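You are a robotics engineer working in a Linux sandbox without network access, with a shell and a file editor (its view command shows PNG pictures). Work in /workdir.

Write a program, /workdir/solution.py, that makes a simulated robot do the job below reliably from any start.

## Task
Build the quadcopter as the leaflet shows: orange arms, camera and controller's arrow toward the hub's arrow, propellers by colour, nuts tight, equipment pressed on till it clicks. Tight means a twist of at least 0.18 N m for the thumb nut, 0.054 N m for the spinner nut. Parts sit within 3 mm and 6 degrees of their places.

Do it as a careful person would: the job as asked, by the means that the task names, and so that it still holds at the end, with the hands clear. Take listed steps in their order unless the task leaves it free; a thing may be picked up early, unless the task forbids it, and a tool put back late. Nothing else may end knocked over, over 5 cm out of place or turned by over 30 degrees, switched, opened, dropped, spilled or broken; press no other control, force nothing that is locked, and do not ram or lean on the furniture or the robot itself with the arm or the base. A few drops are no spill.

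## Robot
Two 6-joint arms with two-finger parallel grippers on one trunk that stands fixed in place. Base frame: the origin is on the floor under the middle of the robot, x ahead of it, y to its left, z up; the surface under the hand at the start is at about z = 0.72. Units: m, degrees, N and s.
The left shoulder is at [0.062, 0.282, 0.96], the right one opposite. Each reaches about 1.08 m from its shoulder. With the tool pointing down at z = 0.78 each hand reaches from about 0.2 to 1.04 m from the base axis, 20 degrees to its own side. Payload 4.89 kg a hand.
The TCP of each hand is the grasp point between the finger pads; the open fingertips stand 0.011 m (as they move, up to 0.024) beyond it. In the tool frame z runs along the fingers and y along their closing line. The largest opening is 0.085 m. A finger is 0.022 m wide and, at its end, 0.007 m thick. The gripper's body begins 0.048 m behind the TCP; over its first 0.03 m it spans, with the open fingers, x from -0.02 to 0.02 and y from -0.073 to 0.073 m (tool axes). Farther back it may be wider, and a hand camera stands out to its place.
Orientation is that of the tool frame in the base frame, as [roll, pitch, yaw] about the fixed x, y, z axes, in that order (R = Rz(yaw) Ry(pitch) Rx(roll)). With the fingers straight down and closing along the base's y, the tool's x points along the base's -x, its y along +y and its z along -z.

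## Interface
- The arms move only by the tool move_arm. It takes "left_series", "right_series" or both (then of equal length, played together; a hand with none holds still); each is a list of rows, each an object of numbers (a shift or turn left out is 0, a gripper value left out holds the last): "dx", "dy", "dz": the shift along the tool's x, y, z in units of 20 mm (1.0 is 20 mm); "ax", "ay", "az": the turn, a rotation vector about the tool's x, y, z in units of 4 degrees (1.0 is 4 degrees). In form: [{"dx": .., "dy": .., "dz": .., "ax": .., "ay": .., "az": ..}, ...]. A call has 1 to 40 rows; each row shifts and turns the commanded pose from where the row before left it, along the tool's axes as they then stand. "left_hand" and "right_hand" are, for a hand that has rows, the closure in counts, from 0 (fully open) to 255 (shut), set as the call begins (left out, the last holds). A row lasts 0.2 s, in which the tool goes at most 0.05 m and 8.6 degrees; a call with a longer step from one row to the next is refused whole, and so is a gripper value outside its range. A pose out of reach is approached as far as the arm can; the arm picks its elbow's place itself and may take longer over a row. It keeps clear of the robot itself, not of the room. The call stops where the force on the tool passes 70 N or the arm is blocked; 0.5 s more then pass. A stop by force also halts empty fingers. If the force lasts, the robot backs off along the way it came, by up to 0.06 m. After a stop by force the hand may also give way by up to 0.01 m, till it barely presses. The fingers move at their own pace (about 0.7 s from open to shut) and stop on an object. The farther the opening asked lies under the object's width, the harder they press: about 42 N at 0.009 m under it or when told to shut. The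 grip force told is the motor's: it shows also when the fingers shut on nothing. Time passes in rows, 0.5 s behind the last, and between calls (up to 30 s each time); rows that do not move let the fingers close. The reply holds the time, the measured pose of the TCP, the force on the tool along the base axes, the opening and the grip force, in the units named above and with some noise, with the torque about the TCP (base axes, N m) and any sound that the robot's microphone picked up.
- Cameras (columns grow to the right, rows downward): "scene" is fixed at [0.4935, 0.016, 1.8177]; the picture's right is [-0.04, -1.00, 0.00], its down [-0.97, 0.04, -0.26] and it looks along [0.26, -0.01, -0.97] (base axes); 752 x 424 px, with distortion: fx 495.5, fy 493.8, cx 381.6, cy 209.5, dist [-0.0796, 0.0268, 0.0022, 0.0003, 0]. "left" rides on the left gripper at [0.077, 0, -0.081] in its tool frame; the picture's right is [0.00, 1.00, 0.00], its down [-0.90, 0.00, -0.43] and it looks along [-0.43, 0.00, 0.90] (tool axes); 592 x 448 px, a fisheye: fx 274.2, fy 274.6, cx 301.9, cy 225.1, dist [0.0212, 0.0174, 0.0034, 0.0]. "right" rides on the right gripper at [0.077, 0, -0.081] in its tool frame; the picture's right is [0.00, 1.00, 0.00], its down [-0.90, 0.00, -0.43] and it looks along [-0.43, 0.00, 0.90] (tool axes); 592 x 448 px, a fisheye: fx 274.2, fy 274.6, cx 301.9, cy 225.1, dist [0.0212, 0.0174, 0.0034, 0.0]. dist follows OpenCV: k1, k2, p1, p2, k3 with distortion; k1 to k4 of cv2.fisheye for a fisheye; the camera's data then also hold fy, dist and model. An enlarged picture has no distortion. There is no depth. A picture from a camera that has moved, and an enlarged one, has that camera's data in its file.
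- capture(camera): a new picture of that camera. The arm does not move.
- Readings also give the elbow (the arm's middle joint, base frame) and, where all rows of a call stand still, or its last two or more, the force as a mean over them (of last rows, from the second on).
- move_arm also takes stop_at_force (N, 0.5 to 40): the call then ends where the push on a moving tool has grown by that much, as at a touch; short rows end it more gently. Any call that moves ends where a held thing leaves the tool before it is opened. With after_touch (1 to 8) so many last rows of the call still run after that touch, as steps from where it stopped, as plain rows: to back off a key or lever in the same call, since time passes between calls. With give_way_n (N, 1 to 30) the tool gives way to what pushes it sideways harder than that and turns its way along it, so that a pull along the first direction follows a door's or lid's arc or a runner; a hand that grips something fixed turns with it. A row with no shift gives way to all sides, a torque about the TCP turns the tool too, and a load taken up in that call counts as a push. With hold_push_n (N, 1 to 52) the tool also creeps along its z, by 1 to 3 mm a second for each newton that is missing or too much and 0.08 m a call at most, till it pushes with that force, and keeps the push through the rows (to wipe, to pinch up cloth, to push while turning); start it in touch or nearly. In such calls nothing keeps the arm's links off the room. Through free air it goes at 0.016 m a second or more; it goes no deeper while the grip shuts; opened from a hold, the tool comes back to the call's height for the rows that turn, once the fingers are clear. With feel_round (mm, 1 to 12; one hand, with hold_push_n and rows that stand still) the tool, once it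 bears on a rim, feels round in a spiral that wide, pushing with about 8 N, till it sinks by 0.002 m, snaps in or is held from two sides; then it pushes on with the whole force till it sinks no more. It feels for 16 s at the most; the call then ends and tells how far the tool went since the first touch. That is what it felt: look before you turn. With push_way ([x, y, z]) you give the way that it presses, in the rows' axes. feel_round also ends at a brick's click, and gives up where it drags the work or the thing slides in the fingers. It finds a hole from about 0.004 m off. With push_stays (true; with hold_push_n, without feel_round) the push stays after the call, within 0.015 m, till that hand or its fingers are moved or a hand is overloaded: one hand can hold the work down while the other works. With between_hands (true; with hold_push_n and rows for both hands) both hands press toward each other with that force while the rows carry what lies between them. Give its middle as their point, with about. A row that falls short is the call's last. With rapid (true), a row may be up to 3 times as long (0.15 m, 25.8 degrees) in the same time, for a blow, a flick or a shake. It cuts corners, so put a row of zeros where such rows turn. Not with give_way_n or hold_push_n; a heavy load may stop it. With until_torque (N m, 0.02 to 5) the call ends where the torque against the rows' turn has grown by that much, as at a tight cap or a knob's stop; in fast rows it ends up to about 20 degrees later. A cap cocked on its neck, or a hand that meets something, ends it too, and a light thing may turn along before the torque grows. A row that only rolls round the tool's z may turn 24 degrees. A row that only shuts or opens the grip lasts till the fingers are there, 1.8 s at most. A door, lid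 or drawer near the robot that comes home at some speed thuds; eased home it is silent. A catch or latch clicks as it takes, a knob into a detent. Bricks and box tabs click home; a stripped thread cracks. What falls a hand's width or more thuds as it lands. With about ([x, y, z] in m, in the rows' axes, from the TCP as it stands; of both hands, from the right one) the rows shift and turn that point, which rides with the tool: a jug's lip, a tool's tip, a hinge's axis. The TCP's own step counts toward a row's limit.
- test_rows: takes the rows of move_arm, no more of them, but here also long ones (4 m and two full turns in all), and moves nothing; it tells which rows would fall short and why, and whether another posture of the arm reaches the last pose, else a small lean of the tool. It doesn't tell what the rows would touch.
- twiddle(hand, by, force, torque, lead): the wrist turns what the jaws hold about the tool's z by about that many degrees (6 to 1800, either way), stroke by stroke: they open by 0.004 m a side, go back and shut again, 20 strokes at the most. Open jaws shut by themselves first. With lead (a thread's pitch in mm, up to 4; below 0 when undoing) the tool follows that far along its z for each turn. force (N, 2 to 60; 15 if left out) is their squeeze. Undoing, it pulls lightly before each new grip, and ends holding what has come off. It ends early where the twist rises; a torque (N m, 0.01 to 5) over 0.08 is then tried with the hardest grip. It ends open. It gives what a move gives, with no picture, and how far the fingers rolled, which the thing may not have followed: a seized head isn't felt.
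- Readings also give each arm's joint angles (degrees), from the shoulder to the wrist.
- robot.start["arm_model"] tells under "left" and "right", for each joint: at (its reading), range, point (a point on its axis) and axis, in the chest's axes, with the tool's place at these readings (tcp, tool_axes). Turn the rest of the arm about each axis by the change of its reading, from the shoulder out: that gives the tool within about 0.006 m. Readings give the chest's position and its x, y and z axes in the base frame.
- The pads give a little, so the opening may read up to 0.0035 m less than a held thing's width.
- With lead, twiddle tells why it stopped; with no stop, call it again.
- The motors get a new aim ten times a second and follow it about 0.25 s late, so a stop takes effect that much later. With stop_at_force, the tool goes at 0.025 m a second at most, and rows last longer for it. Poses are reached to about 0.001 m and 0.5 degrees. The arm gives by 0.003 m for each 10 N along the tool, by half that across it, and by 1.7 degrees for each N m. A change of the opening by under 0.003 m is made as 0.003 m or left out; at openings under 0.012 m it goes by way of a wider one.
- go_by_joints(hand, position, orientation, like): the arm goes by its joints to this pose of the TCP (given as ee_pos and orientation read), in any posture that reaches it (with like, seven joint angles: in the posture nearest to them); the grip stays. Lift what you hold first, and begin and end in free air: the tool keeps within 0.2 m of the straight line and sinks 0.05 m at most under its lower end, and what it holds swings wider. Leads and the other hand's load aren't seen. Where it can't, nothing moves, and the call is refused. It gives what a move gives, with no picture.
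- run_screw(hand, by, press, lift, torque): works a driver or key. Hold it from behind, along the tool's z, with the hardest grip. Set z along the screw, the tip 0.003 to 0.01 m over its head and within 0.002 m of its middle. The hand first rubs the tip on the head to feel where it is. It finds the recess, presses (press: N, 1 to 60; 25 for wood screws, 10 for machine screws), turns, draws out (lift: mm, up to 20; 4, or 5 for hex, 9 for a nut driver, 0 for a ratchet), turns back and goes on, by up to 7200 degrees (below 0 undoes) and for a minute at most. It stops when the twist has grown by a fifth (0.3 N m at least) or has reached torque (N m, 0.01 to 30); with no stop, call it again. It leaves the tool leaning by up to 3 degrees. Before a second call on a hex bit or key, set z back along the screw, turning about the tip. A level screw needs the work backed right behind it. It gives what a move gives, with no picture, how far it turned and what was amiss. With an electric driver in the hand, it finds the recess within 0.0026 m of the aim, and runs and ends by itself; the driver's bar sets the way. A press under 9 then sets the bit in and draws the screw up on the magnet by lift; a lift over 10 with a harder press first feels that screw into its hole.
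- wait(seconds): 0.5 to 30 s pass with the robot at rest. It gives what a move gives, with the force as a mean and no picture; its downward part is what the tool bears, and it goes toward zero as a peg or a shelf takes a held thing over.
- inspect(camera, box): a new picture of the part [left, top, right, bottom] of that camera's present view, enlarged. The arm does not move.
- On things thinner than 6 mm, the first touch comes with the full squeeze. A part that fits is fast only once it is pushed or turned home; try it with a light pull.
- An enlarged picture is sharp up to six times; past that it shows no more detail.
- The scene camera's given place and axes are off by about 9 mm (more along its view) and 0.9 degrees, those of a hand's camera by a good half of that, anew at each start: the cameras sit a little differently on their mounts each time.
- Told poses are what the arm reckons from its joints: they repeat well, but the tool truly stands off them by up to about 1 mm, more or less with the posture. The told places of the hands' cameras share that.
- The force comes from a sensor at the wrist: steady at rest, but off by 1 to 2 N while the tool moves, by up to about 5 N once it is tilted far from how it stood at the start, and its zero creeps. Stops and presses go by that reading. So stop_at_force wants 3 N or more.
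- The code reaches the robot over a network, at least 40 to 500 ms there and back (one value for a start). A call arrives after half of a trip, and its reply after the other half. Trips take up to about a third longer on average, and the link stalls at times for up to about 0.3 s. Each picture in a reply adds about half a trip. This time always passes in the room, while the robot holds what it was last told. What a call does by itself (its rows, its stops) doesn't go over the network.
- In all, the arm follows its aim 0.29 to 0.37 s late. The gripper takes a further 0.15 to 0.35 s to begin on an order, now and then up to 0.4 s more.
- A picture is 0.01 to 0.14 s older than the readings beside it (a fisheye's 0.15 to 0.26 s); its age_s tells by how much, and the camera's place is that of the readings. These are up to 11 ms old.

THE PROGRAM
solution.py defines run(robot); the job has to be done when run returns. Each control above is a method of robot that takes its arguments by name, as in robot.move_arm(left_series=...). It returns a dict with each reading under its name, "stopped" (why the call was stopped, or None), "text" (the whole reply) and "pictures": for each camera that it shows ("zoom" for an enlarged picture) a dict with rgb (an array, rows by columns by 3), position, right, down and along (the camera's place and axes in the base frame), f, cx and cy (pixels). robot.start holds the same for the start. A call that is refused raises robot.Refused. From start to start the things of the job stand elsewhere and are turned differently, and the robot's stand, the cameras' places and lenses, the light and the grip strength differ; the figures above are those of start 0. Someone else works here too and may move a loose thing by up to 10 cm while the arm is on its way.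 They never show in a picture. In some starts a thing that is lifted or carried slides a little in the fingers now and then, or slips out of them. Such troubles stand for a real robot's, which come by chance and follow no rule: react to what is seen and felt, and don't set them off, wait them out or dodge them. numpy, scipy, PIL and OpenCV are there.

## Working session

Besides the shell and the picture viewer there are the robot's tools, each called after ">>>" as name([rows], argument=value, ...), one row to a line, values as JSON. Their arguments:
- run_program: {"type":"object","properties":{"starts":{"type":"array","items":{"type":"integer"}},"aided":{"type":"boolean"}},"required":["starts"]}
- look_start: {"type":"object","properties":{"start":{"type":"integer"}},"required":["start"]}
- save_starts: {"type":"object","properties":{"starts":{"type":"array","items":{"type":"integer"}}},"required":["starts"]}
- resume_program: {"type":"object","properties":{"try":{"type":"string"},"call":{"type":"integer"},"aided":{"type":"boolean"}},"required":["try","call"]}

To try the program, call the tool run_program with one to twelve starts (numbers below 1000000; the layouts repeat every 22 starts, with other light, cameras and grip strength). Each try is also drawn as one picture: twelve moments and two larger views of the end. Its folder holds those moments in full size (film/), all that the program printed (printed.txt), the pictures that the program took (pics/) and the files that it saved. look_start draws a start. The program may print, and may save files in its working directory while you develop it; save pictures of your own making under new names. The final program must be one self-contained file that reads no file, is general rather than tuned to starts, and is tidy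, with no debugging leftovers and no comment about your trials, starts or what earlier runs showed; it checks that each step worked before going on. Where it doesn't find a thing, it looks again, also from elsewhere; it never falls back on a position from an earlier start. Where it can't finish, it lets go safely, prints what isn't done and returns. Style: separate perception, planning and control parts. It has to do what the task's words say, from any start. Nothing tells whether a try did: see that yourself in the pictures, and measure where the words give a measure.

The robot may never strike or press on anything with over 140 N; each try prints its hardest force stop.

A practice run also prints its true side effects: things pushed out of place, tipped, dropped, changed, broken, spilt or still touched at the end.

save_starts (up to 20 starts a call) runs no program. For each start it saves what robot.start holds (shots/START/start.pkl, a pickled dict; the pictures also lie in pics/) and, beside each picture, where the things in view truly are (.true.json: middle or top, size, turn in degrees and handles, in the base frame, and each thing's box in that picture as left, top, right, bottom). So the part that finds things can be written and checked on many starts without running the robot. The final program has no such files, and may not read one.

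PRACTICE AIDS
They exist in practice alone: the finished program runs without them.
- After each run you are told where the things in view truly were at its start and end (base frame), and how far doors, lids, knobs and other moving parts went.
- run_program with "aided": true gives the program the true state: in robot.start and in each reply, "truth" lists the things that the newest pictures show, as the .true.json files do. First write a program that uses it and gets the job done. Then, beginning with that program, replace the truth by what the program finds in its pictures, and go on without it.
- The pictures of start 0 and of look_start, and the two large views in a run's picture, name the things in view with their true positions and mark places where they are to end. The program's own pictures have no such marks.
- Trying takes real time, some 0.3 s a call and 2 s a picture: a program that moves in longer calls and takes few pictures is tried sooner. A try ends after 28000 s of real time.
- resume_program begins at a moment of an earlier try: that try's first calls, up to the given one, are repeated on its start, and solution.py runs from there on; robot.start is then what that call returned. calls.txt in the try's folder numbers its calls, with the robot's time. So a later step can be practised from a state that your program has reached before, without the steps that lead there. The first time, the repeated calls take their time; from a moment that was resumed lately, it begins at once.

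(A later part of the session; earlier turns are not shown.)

```bash
cd /workdir; cat src/f_plan.py
```

```text
# ======================================================================================
# Planning: free space and paths
# ======================================================================================

def thinned(points, spacing):
    return points[np.unique(np.floor(points / spacing), axis=0, return_index=True)[1]]


def underside(shape, spacing):
    """Points on a shape's edges and on its faces that look along z."""
    over = turn(X, 180)
    return thinned(np.vstack([shape.wire, carry(over, shape.from_above(over, spacing)[0])]), spacing)


@functools.cache
def hand_points(*openings):
    """Points of the fingertips and of the rest of the hand, in the tool frame, for openings in millimetres."""
    fingers = [finger_shape(opening).solids for opening in openings]
    tips = [underside(Shape(solids[k:k + 2]), 4 * MM) for solids in fingers for k in (1, 4)]
    bulk = underside(Shape(fingers[0][::3] + wrist_solids()), 10 * MM)
    return np.vstack([points[(points[:, 2] > points[:, 2].max() - 9 * MM) | (np.arange(len(points)) % 3 == 0)]
                      for points in tips]), bulk


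@functools.cache
def load_points(kind):
    return thinned(np.vstack([kind.shape.wire, kind.shape.from_above(np.eye(4), 4 * MM)[0]]), 6 * MM)


class Terrain:
    """The height of all that stands on the table, widened by three margins, and the way out from the table's edge."""

    def __init__(self, bench, bodies):
        self.height, self.outside = np.maximum(heights_of(bodies), bench.leftovers), distance_to(bench.table)
        self.near, self.wide = (cv2.dilate(self.height, disc(margin)) for margin in (2 * MM, 10 * MM))
        self.far = cv2.dilate(self.height, np.ones((51, 51), np.uint8))

    @staticmethod
    def gaps(height, poses, points):
        placed = points @ poses[:, :3, :3].transpose(0, 2, 1) + poses[:, None, :3, 3]
        return (placed[..., 2] - TABLE - height[cell_of(placed)]).min(1)

    def postures(self, linkage, tools):
        """Joint angles, and the spare to the joints' limits: below zero also where a link would hit something.

        Furniture may stand beside the table, so the spare also shrinks as the links swing out past its sides.
        """
        joints, spare, links = linkage.solve(tools)
        mapped = np.clip(links[..., :2], [0.5, CORNER[1]], [np.inf, -CORNER[1]])
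        overhang = (self.outside[cell_of(mapped)] + abs(links[..., 1] - mapped[..., 1])).max(1)
        spare = np.minimum(spare, (0.19 - overhang) / (10 * MM))
        camera = tools[:, :3, :3] @ CAMERA_MOUNT[:3, 3] + tools[:, :3, 3]
        free = (links[..., 2] - TABLE - self.far[cell_of(links)]).min(1) > 70 * MM
        free &= np.linalg.norm(links[:, 2:4] - camera[:, None], axis=2).min(1) > 95 * MM
        for point in linkage.keep_off:
            free &= np.linalg.norm(np.concatenate([links, camera[:, None]], 1) - point, axis=2).min(1) > 0.19
        return joints, np.where(free, spare, -1.0)

    def room(self, tools, *openings):
        """How much lower each tool pose could be before fingers or hand come too near to something."""
        tips, bulk = hand_points(*(round(opening / MM) for opening in openings))
        return np.minimum(self.gaps(self.near, tools, tips) - 1.1 * MM, self.gaps(self.wide, tools, bulk) - 3 * MM)


def leg(A, B, spin_by):
    """Poses from A to B: the tool's lean changes evenly, while it spins about the vertical by an angle."""
    count = 1 + int(max(length(B[:3, 3] - A[:3, 3]) / 0.015, abs(spin_by) / 7, angle_between(A[:3, 2], B[:3, 2]) / 5))
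    shares = np.linspace(0, 1, count + 1)[1:, None]
    leans = [rotation_vector(swing(-Z, T[:3, 2])) for T in (A, B)]
    turns = (Rotation.from_rotvec(leans[0] + shares * (leans[1] - leans[0]), degrees=True)
             * Rotation.from_rotvec((spin_of(A) + shares * spin_by) * Z, degrees=True))
    poses = np.tile(np.eye(4), (count, 1, 1))
    poses[:, :3, :3], poses[:, :3, 3] = turns.as_matrix() @ DOWN[:3, :3], A[:3, 3] + shares * (B[:3, 3] - A[:3, 3])
    return poses


def spin_of(T):
    """A tool's turn about the vertical, once its lean is taken away."""
    return bearing((swing(T[:3, 2], -Z) @ T @ inverse(DOWN))[:3, 0])


def plan_path(linkage, terrain, A, B, opening, load=np.zeros((0, 3))):
    """Tool poses from A to B that keep hand, load and arm clear and within reach; None if none is found."""
    points = np.vstack([*hand_points(round(opening / MM)), load])
    joints = linkage.solve([A, B])[0]
    spin_by = wrap(spin_of(B) - spin_of(A))
    spin_by += 360 * np.round(((joints[1] - joints[0])[::5] @ np.sign(linkage.axes[::5, 2]) - spin_by) / 360)
    ends = terrain.gaps(terrain.wide, np.array([A, B]), points)
    least_spare = min(terrain.postures(linkage, np.array([A, B]))[1].min(), 2) - 2
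    detours = sorted(itertools.product((0, 0.02, 0.045, 0.07, 0.1, 0.15, 0.22), (0, 0.04, 0.1, 0.2), (0, 1)), key=sum)
    for rise, pull, straighten in detours:
        stops = [A]
        for T in (A, B):
            above = shift(0, 0, max(min(A[2, 3], B[2, 3]) + rise - T[2, 3], rise / 4)) @ T
            inward = shift(pull * unit(np.r_[linkage.points[0, :2] - T[:2, 3], 0])) @ above
            inward = about(inward[:3, 3], swing(T[:3, 2], -Z)) @ inward if straighten else inward
            stops += [between(T, above, 0.3 if pull else 1), inward][::1 if T is A else -1]
        stops.append(B)
        path = np.concatenate([leg(P, Q, spin_by * (k == 2)) for k, (P, Q) in enumerate(zip(stops, stops[1:]))])
        along, spare = terrain.postures(linkage, path)
        from_ends = np.linalg.norm(path[:, None, :3, 3] - [A[:3, 3], B[:3, 3]], axis=2)
        needed = np.minimum((ends + 0.4 * from_ends).min(1), 22 * MM) - MM
        if (spare.min() >= least_spare and abs(np.diff(along, axis=0)).max() < 40
                and (terrain.gaps(terrain.wide, path, points) >= needed).all()):
            return path
    return None


def strain(joints, spare):
    """A cost for postures near the arm's limits."""
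    return 0.15 * np.maximum(14 - spare, 0) + (joints[:, 5] / 170) ** 2


def viewpoints(linkage, terrain, point, distance):
    """Tool poses from which the hand's camera can look at a point with the fingers open, and their costs."""
    toward = bearing(point - linkage.points[0])
    leans = [(0, 0)] + [(tilt, toward + side) for tilt in (16, 32, 46) for side in (0, -45, 45, -100, 100)]
    tools = np.array([shift(point) @ turn(Z, way) @ turn(Y, -tilt) @ turn(Z, spin_by - way) @ DOWN
                      @ shift(-carry(CAMERA_MOUNT, far * Z)) for far in (distance, distance + 0.06)
                      for tilt, way in leans for spin_by in range(0, 360, 30)])
    joints, spare = terrain.postures(linkage, tools)
    sights = point - (tools @ CAMERA_MOUNT)[:, :3, 3]
    slant = np.degrees(np.arccos(-unit(sights)[:, 2]))
    cost = strain(joints, spare) + (slant / 32) ** 2 + 15 * np.linalg.norm(sights, axis=1)
    good = (spare > 3) & (slant < 60) & (terrain.room(tools, WIDEST) > 20 * MM)
    lines = point - sights[:, None] * np.linspace(0.12, 1, 30)[:, None]
    good &= (lines[..., 2] > TABLE + terrain.near[cell_of(lines)]).all(1)
    return tools[good], joints[good], cost[good]


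def varied_views(linkage, terrain, point, distance, joints_now, count, turning):
    """Some viewpoints that are easy to reach one after the other and look from different sides, and their cost.

    turning: how much it matters that the hand is turned differently, too.
    """
    tools, joints, costs = viewpoints(linkage, terrain, point, distance)
    sights, chosen, total, alike = unit(point - (tools @ CAMERA_MOUNT)[:, :3, 3]), [], 0.0, np.zeros(len(tools))
    for _ in range(min(count, len(tools))):
        now = costs + alike + abs(joints - joints_now).max(1) / 150
        k = now.argmin()
        apart = (np.linalg.norm(sights - sights[k], axis=1) / 0.6
                 + turning * np.linalg.norm(tools[:, :3, 0] - tools[k, :3, 0], axis=1))
        alike = np.maximum(alike, 6 * np.maximum(1 + turning - apart, 0))
        chosen, total, joints_now = chosen + [tools[k]], total + now[k], joints[k]
    return chosen, total if len(chosen) == count else np.inf


# ======================================================================================
# Planning: grips, and moving a part from one place to another
# ======================================================================================

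LOOK_BACK, LIFT, SPARE_OPENING, RELEASE_OPENING = 70 * MM, 30 * MM, 16 * MM, 9 * MM
OVER = pose(np.diag([1.0, -1.0, -1.0]))


@dataclasses.dataclass
class Transfer:
    """grip: the tool in the part's frame.  skew, aside: how the open jaws are turned and shifted from that."""
    side: str
    grip: np.ndarray
    width: float
    opening: float
    skew: float
    aside: float
    goal: np.ndarray

    def tool_for(self, T):
        tool = T @ self.grip
        return about(carry(tool, tip_reach(self.width) * Z), turn(Z, self.skew)) @ tool @ shift(0, self.aside, 0)


def grips_for(thing, seating):
    """Tool poses in a part's frame that suit the way it lies, with their widths and costs."""
    kind, T, slant, found = thing.kind, thing.pose, 0.72 if thing.astray else 0.27, []
    for pinch in kind.pinches:
        if abs((T @ pinch.frame)[2, 1]) > slant or (seating and not pinch.seat_depths):
            continue
        line = np.linspace(-pinch.half, pinch.half, 41)
        offsets, depths = (grid.ravel() for grid in (
            np.meshgrid([0.0], pinch.seat_depths) if seating else
            np.meshgrid(np.unique(np.linspace(-pinch.aside, pinch.aside, 5)),
                        np.arange(-12 * MM, pinch.half + 5 * MM, min(MM, pinch.half / 5)))))
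        for pitch in np.arange(-kind.lean, kind.lean + 1, 10) if seating else range(0, 360, 15):
            frame = pinch.frame @ turn(Y, pitch) @ OVER
            if (T @ frame)[2, 2] > -0.4:
                continue
            along, across = -np.cos(np.radians(pitch)) * line, -np.sin(np.radians(pitch)) * line
            on_pads = (along <= depths[:, None]) & (abs(across - offsets[:, None]) <= PAD_WIDTH / 2)
            covered = 2 * pinch.half * on_pads.mean(1)
            grips = np.tile(frame, (len(depths), 1, 1))
            grips[:, :3, 3] = carry(frame, np.c_[offsets, 0 * depths, depths - tip_reach(pinch.width)])
            cost = 4 * np.maximum(1 - covered / min(2 * pinch.half, 11 * MM), 0) + abs(offsets) / (8 * MM) + pinch.rank
            if seating:
                cost += 0.6 * np.arange(len(depths)) + abs(pitch) / 8
            else:
                cost += abs(depths - 0.6 * pinch.half) / (12 * MM)
            good = covered >= min(3.2 * MM, 1.2 * pinch.half)
            found.append((grips[good], np.full(good.sum(), pinch.width), cost[good]))
    return [np.concatenate(column) for column in zip(*found)] if found else None


def table_room(tools, widths):
    """How much lower each tool pose could be before the pads' corners come too near to the table."""
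    lowest = (tools[:, 2, 3] + tools[:, 2, 2] * tip_reach(widths) - abs(tools[:, 2, 0]) * PAD_WIDTH / 2
              - abs(tools[:, 2, 1]) * (widths / 2 + 15 * MM))
    return lowest - TABLE - 1.1 * MM


def straddles(shape, grip, width, opening):
    """Whether the hand can close on a part without meeting it anywhere but between the pads."""
    x, y, z = np.abs(carry(inverse(grip), shape.wire) - [0, 0, tip_reach(width)]).T
    behind = carry(inverse(grip), shape.wire)[:, 2] < tip_reach(width) + 0.3 * MM
    fingers = (x < np.where(z < 34 * MM, 12 * MM, 21 * MM)) & (y > width / 2 + MM)
    fingers &= y < opening / 2 + np.interp(z / MM, [4, 6, 34, 44], [9, 15, 16, 34]) * MM
    return not (behind & (fingers | ((z > 62 * MM) & (x < 24 * MM)) | (z > 98 * MM))).any()


def span(shape, grip, width):
    """The middle and the width of what the fingers have to pass on their way to a grip."""
    x, y, z = carry(inverse(grip), shape.wire).T
    y = np.r_[y[(abs(x) < 12 * MM) & (z < tip_reach(width))], -width / 2, width / 2]
    return (y.min() + y.max()) / 2, np.ptp(y)


def lean_cost(tools):
    return (np.degrees(np.arccos(np.clip(-tools[:, 2, 2], -1, 1))) / 35) ** 2


def backed(tools, by):
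    return tools @ shift(0, 0, -by)


def picks(thing, linkage, terrain, grips, skew):
    """Which of the grips a hand can take a thing with where it lies, the tool's poses for them, and the costs."""
    poses, widths, costs = grips
    tools, tips = thing.pose @ poses, tip_reach(widths)[:, None]
    points = tools[:, :3, 3] + tools[:, :3, 2] * tips
    tools = turn(Z, skew) @ tools
    tools[:, :3, 3] = points - tools[:, :3, 2] * tips
    good = np.nonzero(table_room(tools, widths) > 0)[0]
    for stage in (tools, shift(0, 0, LIFT) @ tools, backed(tools, LOOK_BACK)):
        good = good[terrain.postures(linkage, stage[good])[1] > 0]
    costs = costs[good] + lean_cost(tools[good]) + strain(*terrain.postures(linkage, tools[good]))
    order = np.argsort(costs)
    return good[order], tools[good[order]], costs[order]


def best_goal(kind, linkage, terrain, grip, width, goals, goal_costs):
    """The goal at which a part in a grip is easiest to let go, and the cost; None if there is none.

    Where the pads would touch the table, a long part may be let go just above it.
    """
    tools = goals @ grip
    raised = np.maximum(0.2 * MM - table_room(tools, width), 0)
    tools[:, 2, 3] += raised
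    good = np.nonzero((raised < kind.shape.radius / 16) & (tools[:, 2, 2] < -0.4))[0]
    for stage in (tools, shift(0, 0, kind.hover + LIFT) @ tools, backed(tools, LOOK_BACK)):
        good = good[terrain.postures(linkage, stage[good])[1] > 1]
    costs = (goal_costs + raised / MM + lean_cost(tools))[good] + strain(*terrain.postures(linkage, tools[good]))
    for k in np.argsort(costs)[:40]:
        if terrain.room(tools[good[k]][None], width + RELEASE_OPENING)[0] >= 0:
            return tools[good[k]] @ inverse(grip), costs[k]
    return None


def transfers(thing, goals, goal_costs, linkages, terrain, seating, askew):
    """Ways to take a thing and set it at one of the goal poses, the easiest first.

    The terrain holds all but the thing itself.  seating: the goals are seats on the build, not on the table.
    askew: the part may be taken with the jaws not square to it.
    """
    shape, grips = thing.kind.shape, grips_for(thing, seating)

    def costed(side, skew, spare_opening):
        for k, tool, cost in zip(*picks(thing, linkages[side], terrain, grips, skew)):
            grip, width = grips[0][k], grips[1][k]
            aside, wide = span(shape, inverse(thing.pose) @ tool, width) if skew else (0, width)
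            tool, opening = tool @ shift(0, aside, 0), min(wide + spare_opening, WIDEST)
            if (opening < wide + 6 * MM or not straddles(shape, grip, width, opening)
                    or terrain.room(np.array([tool, backed(tool, 30 * MM)]), opening, width).min() < 0):
                continue
            found = best_goal(thing.kind, linkages[side], terrain, grip, width, goals, goal_costs)
            if found:
                tight = terrain.gaps(terrain.wide, tool[None], hand_points(round(opening / MM))[0])[0] < 0
                yield cost + found[1] + tight, Transfer(side, grip, width, opening, skew, aside, found[0])

    ways = [(0, SPARE_OPENING), (0, 8 * MM)] + [(skew, 10 * MM) for skew in (15, -15, 28, -28, 38, -38) if askew]
    for way in ways if grips else ():
        options = [option for side in linkages for option in itertools.islice(costed(side, *way), 25)]
        yield from (transfer for _, transfer in sorted(options, key=lambda option: option[0]))


def free_spots(clearance, table, radius, near, count=10):
    """Places with free table round them, and their costs: best are those near a point and far from the edges."""
    to_edge, clear = distance_to(~table), clearance - radius
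    free = clear > min(22 * MM, 60 * MM - radius)
    free[np.arange(CELLS[0]) % 5 > 0] = free[:, np.arange(CELLS[1]) % 5 > 0] = False
    spots = cell_points(free, TABLE)
    costs = (4 * np.linalg.norm(spots - near, axis=1) + 40 * np.maximum(70 * MM - clear[free], 0)
             + 25 * np.maximum(np.linalg.norm(spots[:, :2], axis=1) - 0.74, 0) + 8 * np.maximum(0.3 - to_edge[free], 0))
    chosen = []
    while len(chosen) < count and np.isfinite(costs).any():
        chosen.append((spots[costs.argmin()], costs.min()))
        costs = np.where(np.linalg.norm(spots - chosen[-1][0], axis=1) < 60 * MM, np.inf, costs)
    return chosen


@functools.cache
def whole_shape():
    return Shape([solid.moved(step.on_hub) for step in STEPS for solid in step.kind.shape.solids])


def rank_sites(fixed, loose, table, linkages):
    """Where to build, best first: clear of what is fixed, with little to clear away, and all seats in reach."""
    outline = thinned(whole_shape().from_above(np.eye(4), CELL)[0] * [1, 1, 0], 12 * MM)[:, :2]
    feet = np.array([carry(step.on_hub, 97 * MM * X)[:2] for step in STEPS if step.number == 2])
    middles, yaws = np.mgrid[0.46:0.82:0.01, -0.24:0.25:0.02, :1].reshape(3, -1).T + TABLE * Z, np.arange(0, 360, 15)

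    def least(distances, points):
        return np.stack([distances[cell_of(middles[:, None, :2] + points @ turn(Z, yaw)[:2, :2].T)].min(1)
                         for yaw in yaws], 1)

    costs = 4 * np.hypot(middles[:, 0] - 0.6, middles[:, 1])[:, None] + 1.5 * np.cos(np.radians(yaws)) ** 2
    costs += 100 * (least(distance_to(fixed), outline) < 25 * MM)
    edge = least(distance_to(~table), feet)
    costs += 100 * (edge < 20 * MM) + 20 * np.maximum(60 * MM - edge, 0)
    for thing in loose:
        gap = least(distance_to(footprint(*thing.body)), outline)
        costs += (gap < 30 * MM) * (3 if thing.kind.propped else 1.2) + 10 * np.clip(60 * MM - gap, 0, 30 * MM)
    tools = [np.array([step.on_hub @ twin @ step.kind.pinches[0].frame @ OVER @ shift(0, 0, -20 * MM)
                       for twin in step.kind.twins()[::5 if not step.kind.fold else 1]]) for step in STEPS]
    sites = []
    for i, j in zip(*np.unravel_index(np.argsort(costs, axis=None)[:150], costs.shape)):
        site = shift(middles[i]) @ turn(Z, yaws[j])
        spares = np.array([[linkages[side].solve(site @ options)[1].max() for side in SIDES] for options in tools])
        sites.append((costs[i, j] + 0.1 * np.clip(12 - spares, 0, 12).sum() + 50 * (spares.max(1) < 3).sum(), site))
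    return [site for _, site in sorted(sites, key=lambda found: found[0])]


def is_roofed(thing, bodies):
    """Whether some bodies reach over a part, so that it cannot be lifted."""
    points, roof = thing.kind.shape.from_above(thing.pose, CELL)[0], heights_of(bodies)
    return (points[:, 2] - TABLE + 2 * MM < cv2.erode(roof, disc(2 * MM))[cell_of(points)]).sum() > 2


def slides(built, stray, terrain, table):
    """Shifts along the table that take the build clear of a stray part, best first.  The terrain holds neither."""
    points = thinned(carry(built[0].pose, joined(built).wire), 6 * MM)
    heights, own = np.maximum(points[:, 2] - TABLE, 0) + MM, heights_of([stray.body])
    to_stray, to_edge, found = distance_to(footprint(*stray.body)), distance_to(~table), []
    for way, far in itertools.product(ROUND, (0.05, 0.08, 0.11, 0.14)):
        by = carry(turn(Z, way), far * X)
        cells = cell_of(points + np.linspace(0.1, 1, 20)[:, None, None] * by)
        if (heights > terrain.near[cells]).all() and to_edge[cells][-1, heights < 5 * MM].min() > 20 * MM:
            brushes = 3 * (heights < own[cells]).any(1).mean() + 2 * (heights < terrain.wide[cells]).any()
            remote = 4 * length(built[0].pose[:2, 3] + by[:2] - [0.6, 0]) + 4 * far
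            found.append((brushes + remote + 80 * max(50 * MM - to_stray[cells][-1].min(), 0), by))
    return [by for _, by in sorted(found, key=lambda option: option[0])]


def resting_goals(thing, rests, occupied, table, near, facing):
    """New poses for a part on free spots near a point, and their costs.

    Upright, its front should have the bearing given as facing; else its top should point to a side, where the
    hand can lean to stand it up.  A pose much like the present one is no gain.
    """
    clearance = np.minimum(distance_to(occupied), distance_to(~table) + 15 * MM)
    goals, costs, fold, spots = [], [], thing.kind.fold, free_spots(clearance, table, thing.kind.shape.radius, near)
    for rest in rests:
        upright = tilt_of(rest) < 15
        twins = [np.eye(4)] if upright else thing.kind.twins()[::1 if fold else 2]
        places = itertools.product(spots, ROUND) if upright else itertools.product(spots[:4], ROUND[::2])
        for ((spot, cost), yaw), twin in itertools.product(places, twins):
            goal = shift(spot) @ turn(Z, yaw) @ rest @ twin
            if clearance[cell_of(carry(goal, load_points(thing.kind)))].min() < 18 * MM:
                continue
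            if not upright:
                cost += abs(abs(bearing(goal[:3, 2])) - 65) / 40
            elif fold and facing is not None:
                cost += abs(wrap(yaw - facing, 360 / fold)) / 60
            alike = angle_between(goal[:3, 2], thing.pose[:3, 2]) < 35 and (
                not (upright and fold) or abs(wrap(yaw - bearing(thing.pose[:3, 0]), 360 / fold)) < 35)
            goals.append(goal)
            costs.append(cost + alike * (20 if length(spot[:2] - thing.middle[:2]) < 80 * MM else 3 * (not upright)))
    return np.reshape(goals, (-1, 4, 4)), np.array(costs)


def first_workable(thing, options, linkages, terrain, homes):
    """The first of some transfers for which there are paths to the part and on to the goal; None if there is none."""
    for transfer in itertools.islice(options, 40):
        linkage, tool = linkages[transfer.side], transfer.tool_for(thing.pose)
        above_goal = shift(0, 0, thing.kind.hover + LIFT) @ transfer.goal @ transfer.grip
        load = carry(inverse(transfer.grip), load_points(thing.kind))
        ways = ((homes[transfer.side], backed(tool, LOOK_BACK), transfer.opening),
                (shift(0, 0, LIFT) @ tool, above_goal, transfer.width, load))
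        if all(plan_path(linkage, terrain, *way) is not None for way in ways):
            return transfer
    return None


# ======================================================================================
# Planning: a second hand holds the deck while the thumb nut is turned
# ======================================================================================

DECK_WIDTH, SWEEP = 48 * MM, range(-90, 91, 30)


def arm_balls(linkage, tools, opening):
    """Balls that cover a hand and its arm at some tool poses: rows of a centre and a radius."""
    points = thinned(np.vstack(hand_points(round(opening / MM))), 18 * MM)
    hand = np.vstack([carry(tool, points) for tool in tools])
    links = linkage.solve(tools)[2]
    links = np.linspace(links[:, :-1], links[:, 1:], 4).reshape(-1, 3)
    return np.c_[np.vstack([hand, links]), np.repeat([6 * MM, 62 * MM], [len(hand), len(links)])]


def gap_between(balls, others):
    return (cdist(balls[:, :3], others[:, :3]) - balls[:, 3:] - others[:, 3]).min()


def plan_steadying(deck, on_nut, worker, helper, home, terrain):
    """The helper's grip in the deck's frame, and the worker's pose on the nut that leaves room for it; or None.

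    worker and helper are the arms' linkages.  The terrain holds all but the deck and the nut.
    """
    from_tips = OVER @ shift(0, 0, -tip_reach(DECK_WIDTH))
    grips = [turn(Z, end) @ shift(76 * MM, 0, -MM) @ turn(Y, lean) @ turn(Z, roll) @ from_tips
             for end in (0, 180) for lean, roll in ((30, 0), (38, 0), (45, 0), (50, 180), (58, 180))]
    opening, now, options = DECK_WIDTH + SPARE_OPENING, worker.solve(on_nut)[0][0, 5], []
    for grip in grips:
        tools = np.array([backed(deck @ grip, by) for by in (0, LOOK_BACK)])
        joints, spare = terrain.postures(helper, tools)
        path = plan_path(helper, terrain, home, tools[1], opening) if spare.min() > 3 else None
        if path is None or terrain.room(tools, opening, DECK_WIDTH).min() < 0:
            continue
        there, on_way = arm_balls(helper, tools, opening), arm_balls(helper, path[::3], WIDEST)
        for roll in range(-180, 181, 30):
            sweep = np.array([on_nut @ turn(Z, roll + extra) for extra in SWEEP])
            turned, free = terrain.postures(worker, sweep)
            if free.min() > 2 and abs(abs(turned[:, 5].mean() - now) - abs(roll)) < 5:
                gap = min(gap_between(there, arm_balls(worker, sweep, 35 * MM)),
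                          gap_between(on_way, arm_balls(worker, sweep[3:4], 35 * MM)) - 10 * MM)
                cost = strain(joints, spare).max() + strain(turned, free).max() + abs(roll) / 200
                if gap > 8 * MM:
                    options.append((cost - min(gap, 35 * MM) / (5 * MM), grip, sweep[3]))
    return min(options, key=lambda option: option[0])[1:] if options else None
```

```bash
cd /workdir; cat src/da_stray.py src/dd_bench.py
```

```text
# ======================================================================================
# Perception: a part that has fallen onto the build or against other things
# ======================================================================================

@functools.cache
def skin(kind):
    """Points spread over a part's surface, about its middle, with their normals and tints."""
    shape, draw = kind.shape, np.random.default_rng(0)
    found = []
    for eye in shape.middle + unit(draw.normal(size=(60, 3))):
        rays = unit(draw.uniform(shape.points.min(0), shape.points.max(0), (1500, 3)) - eye)
        far, colour, normal = shape.cast(eye, rays)
        found.append(np.c_[eye - shape.middle + rays * np.minimum(far, 9)[:, None], normal, TINT_OF[colour]][far < 9])
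    found = np.vstack(found)
    found = draw.permutation(found[np.unique(np.floor(found[:, :3] / (2 * MM)), axis=0, return_index=True)[1]])[:260]
    return found[:, :3], found[:, 3:6], found[:, 6].astype(int)


class Clue:
    """How much better each tint suits each pixel of a view than what is known to be there."""

    def __init__(self, view, known):
        self.view, grid = view, view.grid[::2, ::2]
        far, colour, _, _ = cast(known + view.blockers, view.origin, view.rays(grid).reshape(-1, 3))
        tints = np.float32(tints_of(view)[::2, ::2]) / 255
        expected = np.eye(len(TINTS), dtype=np.uint8)[TINT_OF[colour]].reshape(tints.shape)
        glare = view.rgb[::2, ::2].min(2) > 205
        explained = np.maximum((tints * ndimage.maximum_filter(expected, (3, 3, 1))).max(2), 0.3 * glare)
        self.gains = (tints - explained[..., None]) * view.inside(grid)[..., None]
        self.far = far.reshape(grid.shape[:2])

    def gain(self, points, tints):
        """What is gained by taking points to have some tints; nothing where they are hidden."""
        pixels = np.clip(np.int32(self.view.project(points) / 2 + 0.5), 0, np.subtract(self.far.shape[::-1], 1))
        rows, columns = pixels[..., 1], pixels[..., 0]
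        shown = np.linalg.norm(points - self.view.origin, axis=-1) < self.far[rows, columns] + MM
        return self.gains[rows, columns, tints] * shown

    def weigh(self, kind, turns, middles):
        """The gain of taking a part to lie in each of many ways; about 1 where it explains all that it covers."""
        points, normals, tints = skin(kind)
        facing = np.maximum((unit(self.view.origin - middles)[:, None] @ turns)[:, 0] @ normals.T, 0)
        return 4 * (self.gain(points @ turns.transpose(0, 2, 1) + middles[:, None], tints) * facing).mean(1)


def likeliest_spot(clues, kind, near, reach):
    """The point near a place that the clues most agree to have one of a kind's main tints."""
    tints = skin(kind)[2]
    spots = np.mgrid[-reach:reach:3 * MM, -reach:reach:3 * MM, 3 * MM:90 * MM:3 * MM].T + [*near[:2], TABLE]
    votes = [sum(clue.gain(spots, tint) for clue in clues) for tint in set(tints) if np.mean(tints == tint) > 0.2]
    return spots.reshape(-1, 3)[ndimage.uniform_filter(np.max(votes, 0), 3).argmax()]


def locate(views, kind, near, reach, known, hints):
    """The pose of a part that lies in any way within reach of a place, or about as a hint says, and how well it fits.

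    Random poses are bred: in each round the best child of each family has children of its own.
    """
    shape, points, draw, family = kind.shape, skin(kind)[0], np.random.default_rng(0), 24
    clues = [Clue(view, known) for view in views]
    turns = Rotation.random(96 * family, random_state=0).as_matrix()
    middles = likeliest_spot(clues, kind, near, reach) - (turns @ draw.choice(points, len(turns))[..., None])[..., 0]
    for kept, spread in zip(np.geomspace(96, 6, 22), np.geomspace(1.2, 0.05, 22)):
        middles[:, 2] = np.maximum(middles[:, 2], TABLE - (turns[:, 2] @ points.T).min(1))
        scores = np.mean([clue.weigh(kind, turns, middles) for clue in clues], 0)
        best = np.arange(0, len(scores), family) + scores.reshape(-1, family).argmax(1)
        parents = best[np.argsort(-scores[best])][:round(kept)].repeat(family)
        steps = spread * draw.normal(size=(len(parents), 6)) * draw.uniform(0.2, 1, (len(parents), 6))
        steps[::family] = 0
        turns = Rotation.from_rotvec(0.5 * steps[:, 3:]).as_matrix() @ turns[parents]
        middles = middles[parents] + (4 * MM + shape.radius / 8) * steps[:, :3]
    poses = [pose(R, middle) @ shift(-shape.middle) for R, middle in zip(turns[::family], middles[::family])]
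    poses += [poses[0] @ about(shape.centroid, turn(axis, 180)) for axis in (X, Y, Z, unit(X + Y), unit(X - Y))]
    poses = [refine(views, shape, T, (3 * MM,) * 3 + (8,) * 3, known, (12, 6, 3)) for T in poses if scores.max() > 0.12]
    poses += [track(views, shape, T, (2 * MM,) * 3 + (4,) * 3, known, 4 * MM)[0] for T in hints]
    fits = [mean_likeness(views, shape, T, known) * (1 if tilt_of(T) < 120 else 0.85) for T in poses]
    return (poses[np.argmax(fits)], max(fits)) if fits else (None, 0.0)


# ======================================================================================
# Perception: what is known of the bench
# ======================================================================================

SEEN, ALIKE, CLEAR, WELL_ALIKE = 0.17, 0.14, 0.2, 0.3


@dataclasses.dataclass(eq=False)
class Thing:
    """One part.

    step is set once it is built in.  examined: its pose comes from close pictures, or it was felt to be fast.
    astray: it lies on or against other things.  gap: how far over its seat a nut stands; 0 once it is tight.
    """
    kind: Kind
    pose: np.ndarray
    step: Step = None
    examined: bool = False
    astray: bool = False
    gap: float = 0.0

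    @property
    def body(self):
        return self.kind.shape, self.pose

    @property
    def middle(self):
        return carry(self.pose, self.kind.shape.middle)


def joined(things):
    """Some things as one shape, in the frame of the first."""
    if len(things) == 1:
        return things[0].kind.shape
    into_first = inverse(things[0].pose)
    return Shape([solid.moved(into_first @ thing.pose) for thing in things for solid in thing.kind.shape.solids])


class Bench:
    """The table, the leaflet, the wooden rests and the parts.  built lists the parts of the build, the hub first."""

    def __init__(self):
        self.table = self.leaflet = self.leftovers = None
        self.built, self.loose, self.mistaken = [], [], []

    def part(self, step):
        return next((thing for thing in self.built if thing.step is step), None)

    def bodies(self, *without):
        return [(LEAFLET, self.leaflet)] + [thing.body for thing in self.built + self.loose if thing not in without]

    def build_in(self, thing, step):
        self.loose.remove(thing)
        self.built.append(thing)
        self.mistaken, thing.step = [], step

    def take_out(self, thing):
        self.built.remove(thing)
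        self.loose.append(thing)
        thing.step, thing.gap = None, 0.0

    def take_stock(self, views):
        """Finds everything anew in pictures of the whole table.  Tells whether the leaflet and the build were found."""
        chart = Chart(views)
        leaflet = find_leaflet(chart)
        if leaflet is None:
            return False
        chart.cover(LEAFLET, leaflet)
        if self.built and not self.find_build(chart):
            return False
        self.loose, self.table, self.leaflet = [], chart.table, leaflet
        kinds = [step.kind for step in STEPS if not self.part(step)]
        kinds.sort(key=lambda kind: -len(kind.shape.from_above(np.eye(4), CELL)[0]))
        unclear = [kind for kind in kinds if not self.find_clear(chart, kind)]
        for kind in unclear:
            self.find_unclear(chart, kind)
        self.leftovers = chart.leftovers([thing.body for thing in self.built])
        for thing in self.loose:
            if thing.kind is DECK and thing.middle[2] > TABLE + 14 * MM:
                self.leftovers = np.maximum(self.leftovers, footprint(*thing.body) * 0.1 * MM)
        return True

    def shunned(self, kind):
        return [place for other, place in self.mistaken if other is kind]

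    def add(self, chart, thing):
        chart.cover(*thing.body)
        self.loose.append(thing)

    def find_clear(self, chart, kind):
        """Adds a part of a kind if the chart clearly shows one on the table.  Tells whether it does."""
        T, fit = find(chart, kind, self.shunned(kind))
        if fit > CLEAR:
            self.add(chart, Thing(kind, T))
        return fit > CLEAR

    def find_unclear(self, chart, kind):
        """Adds the best match for a kind that is left on the table, or a better one round the build or on its seat."""
        shunned = self.shunned(kind)
        T, fit = find(chart, kind, shunned)
        if T is None:
            self.mistaken = [(other, place) for other, place in self.mistaken if other is not kind]
        if self.built and fit < CLEAR:
            step, middle = STEPS[len(self.built)], self.built[0].middle
            seat = shift(0, 0, kind.touch) @ self.part(step.carrier).pose @ step.seat
            untried = step.kind is kind and all(length(place[:2] - seat[:2, 3]) > 15 * MM for place in shunned)
            views = nearest_views(chart.views, middle, 4)
            free, free_fit = locate(views, kind, middle, 0.19, chart.covered, [seat] if untried else [])
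            if free_fit > max(fit, ALIKE):
                return self.add(chart, Thing(kind, free, astray=True))
        if T is not None:
            self.add(chart, Thing(kind, T))

    def study(self, views, thing):
        """Finds how a loose part lies from close pictures; a part that is not there is struck off."""
        kind, others = thing.kind, self.bodies(thing)
        T, likes = identify(views, kind, thing.pose, others)
        if likes.min() < WELL_ALIKE or thing.astray:
            free, fit = locate(views, kind, thing.middle, kind.shape.radius + 15 * MM, others, [thing.pose])
            if fit > 1.5 * ALIKE:
                T, likes = max((T, likes), identify(views, kind, free, others), key=lambda found: found[1].mean())
                if fit > 1.3 * likes.mean():
                    return self.learn(thing, free, astray=True)
        if likes.min() > ALIKE or likes.mean() > WELL_ALIKE:
            return self.learn(thing, T, astray=False)
        self.loose.remove(thing)
        self.mistaken.append((kind, thing.middle))

    def learn(self, thing, T, astray):
        """Notes a part's exact pose.  The wood that the deck rests on is no higher than its underside."""
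        thing.pose, thing.examined, thing.astray = T, True, astray
        if thing.kind is DECK and tilt_of(T) < 30:
            near = grown(footprint(*thing.body), 22 * MM)
            under = T[2, 3] - TABLE - (cell_points(near)[:, :2] - T[:2, 3]) @ T[:2, 2] / T[2, 2]
            self.leftovers[near] = np.minimum(self.leftovers[near], np.maximum(under - 0.5 * MM, 0.1 * MM))

    def find_build(self, chart):
        """Looks for the build where it was, else all over the table.  Tells whether it was found."""
        shape, T = joined(self.built), self.built[0].pose
        slack = (3 * MM, 3 * MM, 0.4 * MM, 0.1, 0.1, 3)

        def follow(P):
            for reach in (12 * MM, 5 * MM):
                views = nearest_views(chart.views, P[:3, 3])
                P, fit = track(views, shape, P, slack, chart.covered, reach, reach / (2 * MM))
            return P, fit

        found, fit = follow(T)
        if fit < 2 * SEEN:
            places = sorted(guesses(chart, Kind('build', shape, 1, [], 0), ()), key=lambda guess: -guess[0])
            tries = [follow(P) for _, P in places if tilt_of(P) < 5]
            found, fit = max(tries + [(found, fit)], key=lambda found: found[1])
        if fit > 2 * SEEN:
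            self.correct(self.built, found @ inverse(T))
            chart.cover(shape, found)
        return fit > 2 * SEEN

    @staticmethod
    def correct(things, motion):
        for thing in things:
            thing.pose = motion @ thing.pose

    def sight_anchors(self, views, step, covers, reach):
        """Corrects the build's pose by the parts that show where a step's seat is.  Tells whether they are there.

        covers: bodies that may hide them.  The deck hides its carrier, so for it the arms stand in.
        """
        earlier = [thing for thing in self.built if thing.step is not step]
        anchors = earlier if step.kind is DECK else [self.part(step.carrier)]
        T, on_arm = anchors[0].pose, anchors[0].kind in (ORANGE_ARM, BLACK_ARM)
        others = covers + [thing.body for thing in earlier if thing not in anchors]
        slack = (2 * MM, 2 * MM, 0.4 * MM, 0.1, 0.1, 2)
        found, fit = track(views, joined(anchors), T, slack, others, reach, reach / (2 * MM))
        if fit > SEEN:
            riders = [thing for thing in self.built if not on_arm or step.carrier in (thing.step, thing.step.carrier)]
            self.correct(riders, found @ inverse(T))
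        return fit > SEEN

    def sits(self, views, thing):
        """Tells whether pictures show a built-in part on its seat, and corrects its pose."""
        kind, step, others = thing.kind, thing.step, self.bodies(thing)
        seats = self.part(step.carrier).pose @ shift(0, 0, thing.gap) @ step.seat @ np.array(kind.twins())
        seat = min(seats, key=lambda seat: angle_between(seat[:3, 0], thing.pose[:3, 0]))
        spins = step.carrier.kind in (ORANGE_ARM, BLACK_ARM)
        if spins:
            seat = hunt(views, kind.shape, seat, shifted(seat, 0, 1, yaws=range(-90, 90, 2)), others, MM)[0]
        T, fit = track(views, kind.shape, seat, (2 * MM, 2 * MM, 0.4 * MM, 0.4, 0.4, 4), others, 3 * MM, 6)
        if fit > SEEN and is_near(T, seat, 2.5 * MM, 5 if kind.fold and not spins else 180):
            thing.pose = T
            return True
        return False
```

```bash
cd /workdir; grep -n -i "spinner\|Step\|drop" runs/028_start73/printed.txt | tail -40 | cut -c1-220; ls runs/028_start73/ runs/028_start73/keep | tail -50 | tr '\n' ' '; cat dev/d.py; cat dev/t15.py
```

```text
1:Step 4: dropped.
2:Step 5: dropped.
3:Step 5: the controller is not where it was seen.
4:Step 5: the controller is not where it was seen.
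5:Step 5: the controller is not where it was seen.
6:Step 5: the controller is not where it was seen.
7:Step 7: dropped.
8:Step 8: dropped.
9:Step 8: dropped.
10:Step 9: dropped.
11:Step 9: dropped.
12:Step 9: the spinner nut is not where it was seen.
13:Step 9: the spinner nut is not where it was seen.
14:Step 9: the spinner nut is not where it was seen.
15:Step 9: the spinner nut is not where it was seen.
16:Step 9: the spinner nut is not where it was seen.
17:Step 9: the spinner nut is not where it was seen.
18:Step 9: the spinner nut is not where it was seen.
19:Step 9: the spinner nut is not where it was seen.
20:Step 9: the spinner nut is not where it was seen.
21:Step 9: the spinner nut is not where it was seen.
22:Step 9: the spinner nut is not where it was seen.
23:Step 9: the spinner nut is not where it was seen.
24:Step 9: the spinner nut is not where it was seen.
25:Not done: spinner nut (step 9), spinner nut (step 9), spinner nut (step 9).
loc362.pkl loc365.pkl loc368.pkl loc371.pkl loc374.pkl loc377.pkl loc380.pkl start.pkl state00.pkl state01.pkl state02.pkl state03.pkl state04.pkl state05.pkl state06.pkl state07.pkl state08.pkl state09.pkl state10.pkl state11.pkl state12.pkl state13.pkl state14.pkl state15.pkl state16.pkl stock001.pkl stock002.pkl stock064.pkl stock114.pkl stock124.pkl stock134.pkl stock144.pkl stock154.pkl stock196.pkl stock228.pkl stock258.pkl stock281.pkl stock306.pkl stock312.pkl stock318.pkl stock324.pkl stock330.pkl stock336.pkl stock342.pkl stock348.pkl stock354.pkl stock360.pkl stock366.pkl stock372.pkl stock378.pkl """python dev/d.py RUN_start n n n... -> v/m.png of dump overlays"""
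import sys,glob,cv2,numpy as np
run=sys.argv[1]; S=500; ims=[]
for n in sys.argv[2:]:
    if n.startswith('s='): S=int(n[2:]); continue
    for f in sorted(glob.glob(f'/workdir/runs/{run}/dump/{int(n):03d}*')):
        im=cv2.imread(f); k=S/max(im.shape[:2]); im=cv2.resize(im,None,fx=k,fy=k,interpolation=cv2.INTER_AREA); c=np.zeros((S,S,3),np.uint8); c[:im.shape[0],:im.shape[1]]=im
        cv2.putText(c,f.split('/')[-1][:-4],(4,14),0,.45,(0,255,0),1); ims.append(c)
cols=min(len(ims),max(1,1600//S))
while len(ims)%cols: ims.append(np.zeros_like(ims[0]))
cv2.imwrite('/workdir/v/m.png',np.vstack([np.hstack(ims[i:i+cols]) for i in range(0,len(ims),cols)]))
from harness import *
class R: Refused=KeyError
def load_case(run,k,kind,xy,tilt):
    r=R(); r.start=pickle.load(open(f'/workdir/runs/{run}/keep/start.pkl','rb'))
    b=Builder(r); restore(b,f'/workdir/runs/{run}/keep/state{k:02d}.pkl')
    ids=sorted(glob.glob(f'/workdir/runs/{run}/keep/id*.pkl'))
    P=None
    for f in ids[::-1]:
        d=pickle.load(open(f,'rb'))
        if d['kind']==kind.name and length(d['P'][:2,3]-xy)<.006: P=d['P']; break
    t=b.choose(kind); t.pose=P; t.examined=True
    return b,t
CASES=[('024_start24',16,SPINNER,[.649,-.069],90),('024_start28',18,SPINNER,[.634,-.015],90),('024_start37',12,GREEN_PROPELLER,[.681,-.115],0)]
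if __name__=='__main__':
  ims=[]
  for c in CASES:
    b,t=load_case(*c); B=b.bench; built=B.built
    print(c[0],'hub',built[0].pose[:3,3],bearing(built[0].pose[:3,0]),'stray in hub',carry(inverse(built[0].pose),t.middle)*1000,'roofed',is_roofed(t,[p.body for p in built]))
    for h in built:
        tr=b.plan_grip(h); print('  ',h.kind.name,None if tr is None else (tr.side,f1(carry(tr.grip,tip_reach(tr.width)*Z),1000)))
    sh=slides(built,t,b.terrain(t,*built),B.table); print(len(sh),[f1(s,1000) for s in sh[:6]])
    H=heights_of(B.bodies()); im=np.uint8(np.clip(H/0.09,0,1)*255); im=np.dstack([im,im,np.maximum(np.uint8(footprint(*t.body))*255,im)]); im[...,0]=np.maximum(im[...,0],np.uint8(B.leftovers>0)*200); cc=cell_of(built[0].middle)
    ims.append(cv2.resize(im[max(cc[0]-140,0):cc[0]+140,cc[1]-140:cc[1]+140][::-1,::-1],(560,560),interpolation=0))
  cv2.imwrite('/workdir/v/m.png',np.hstack(ims))
```

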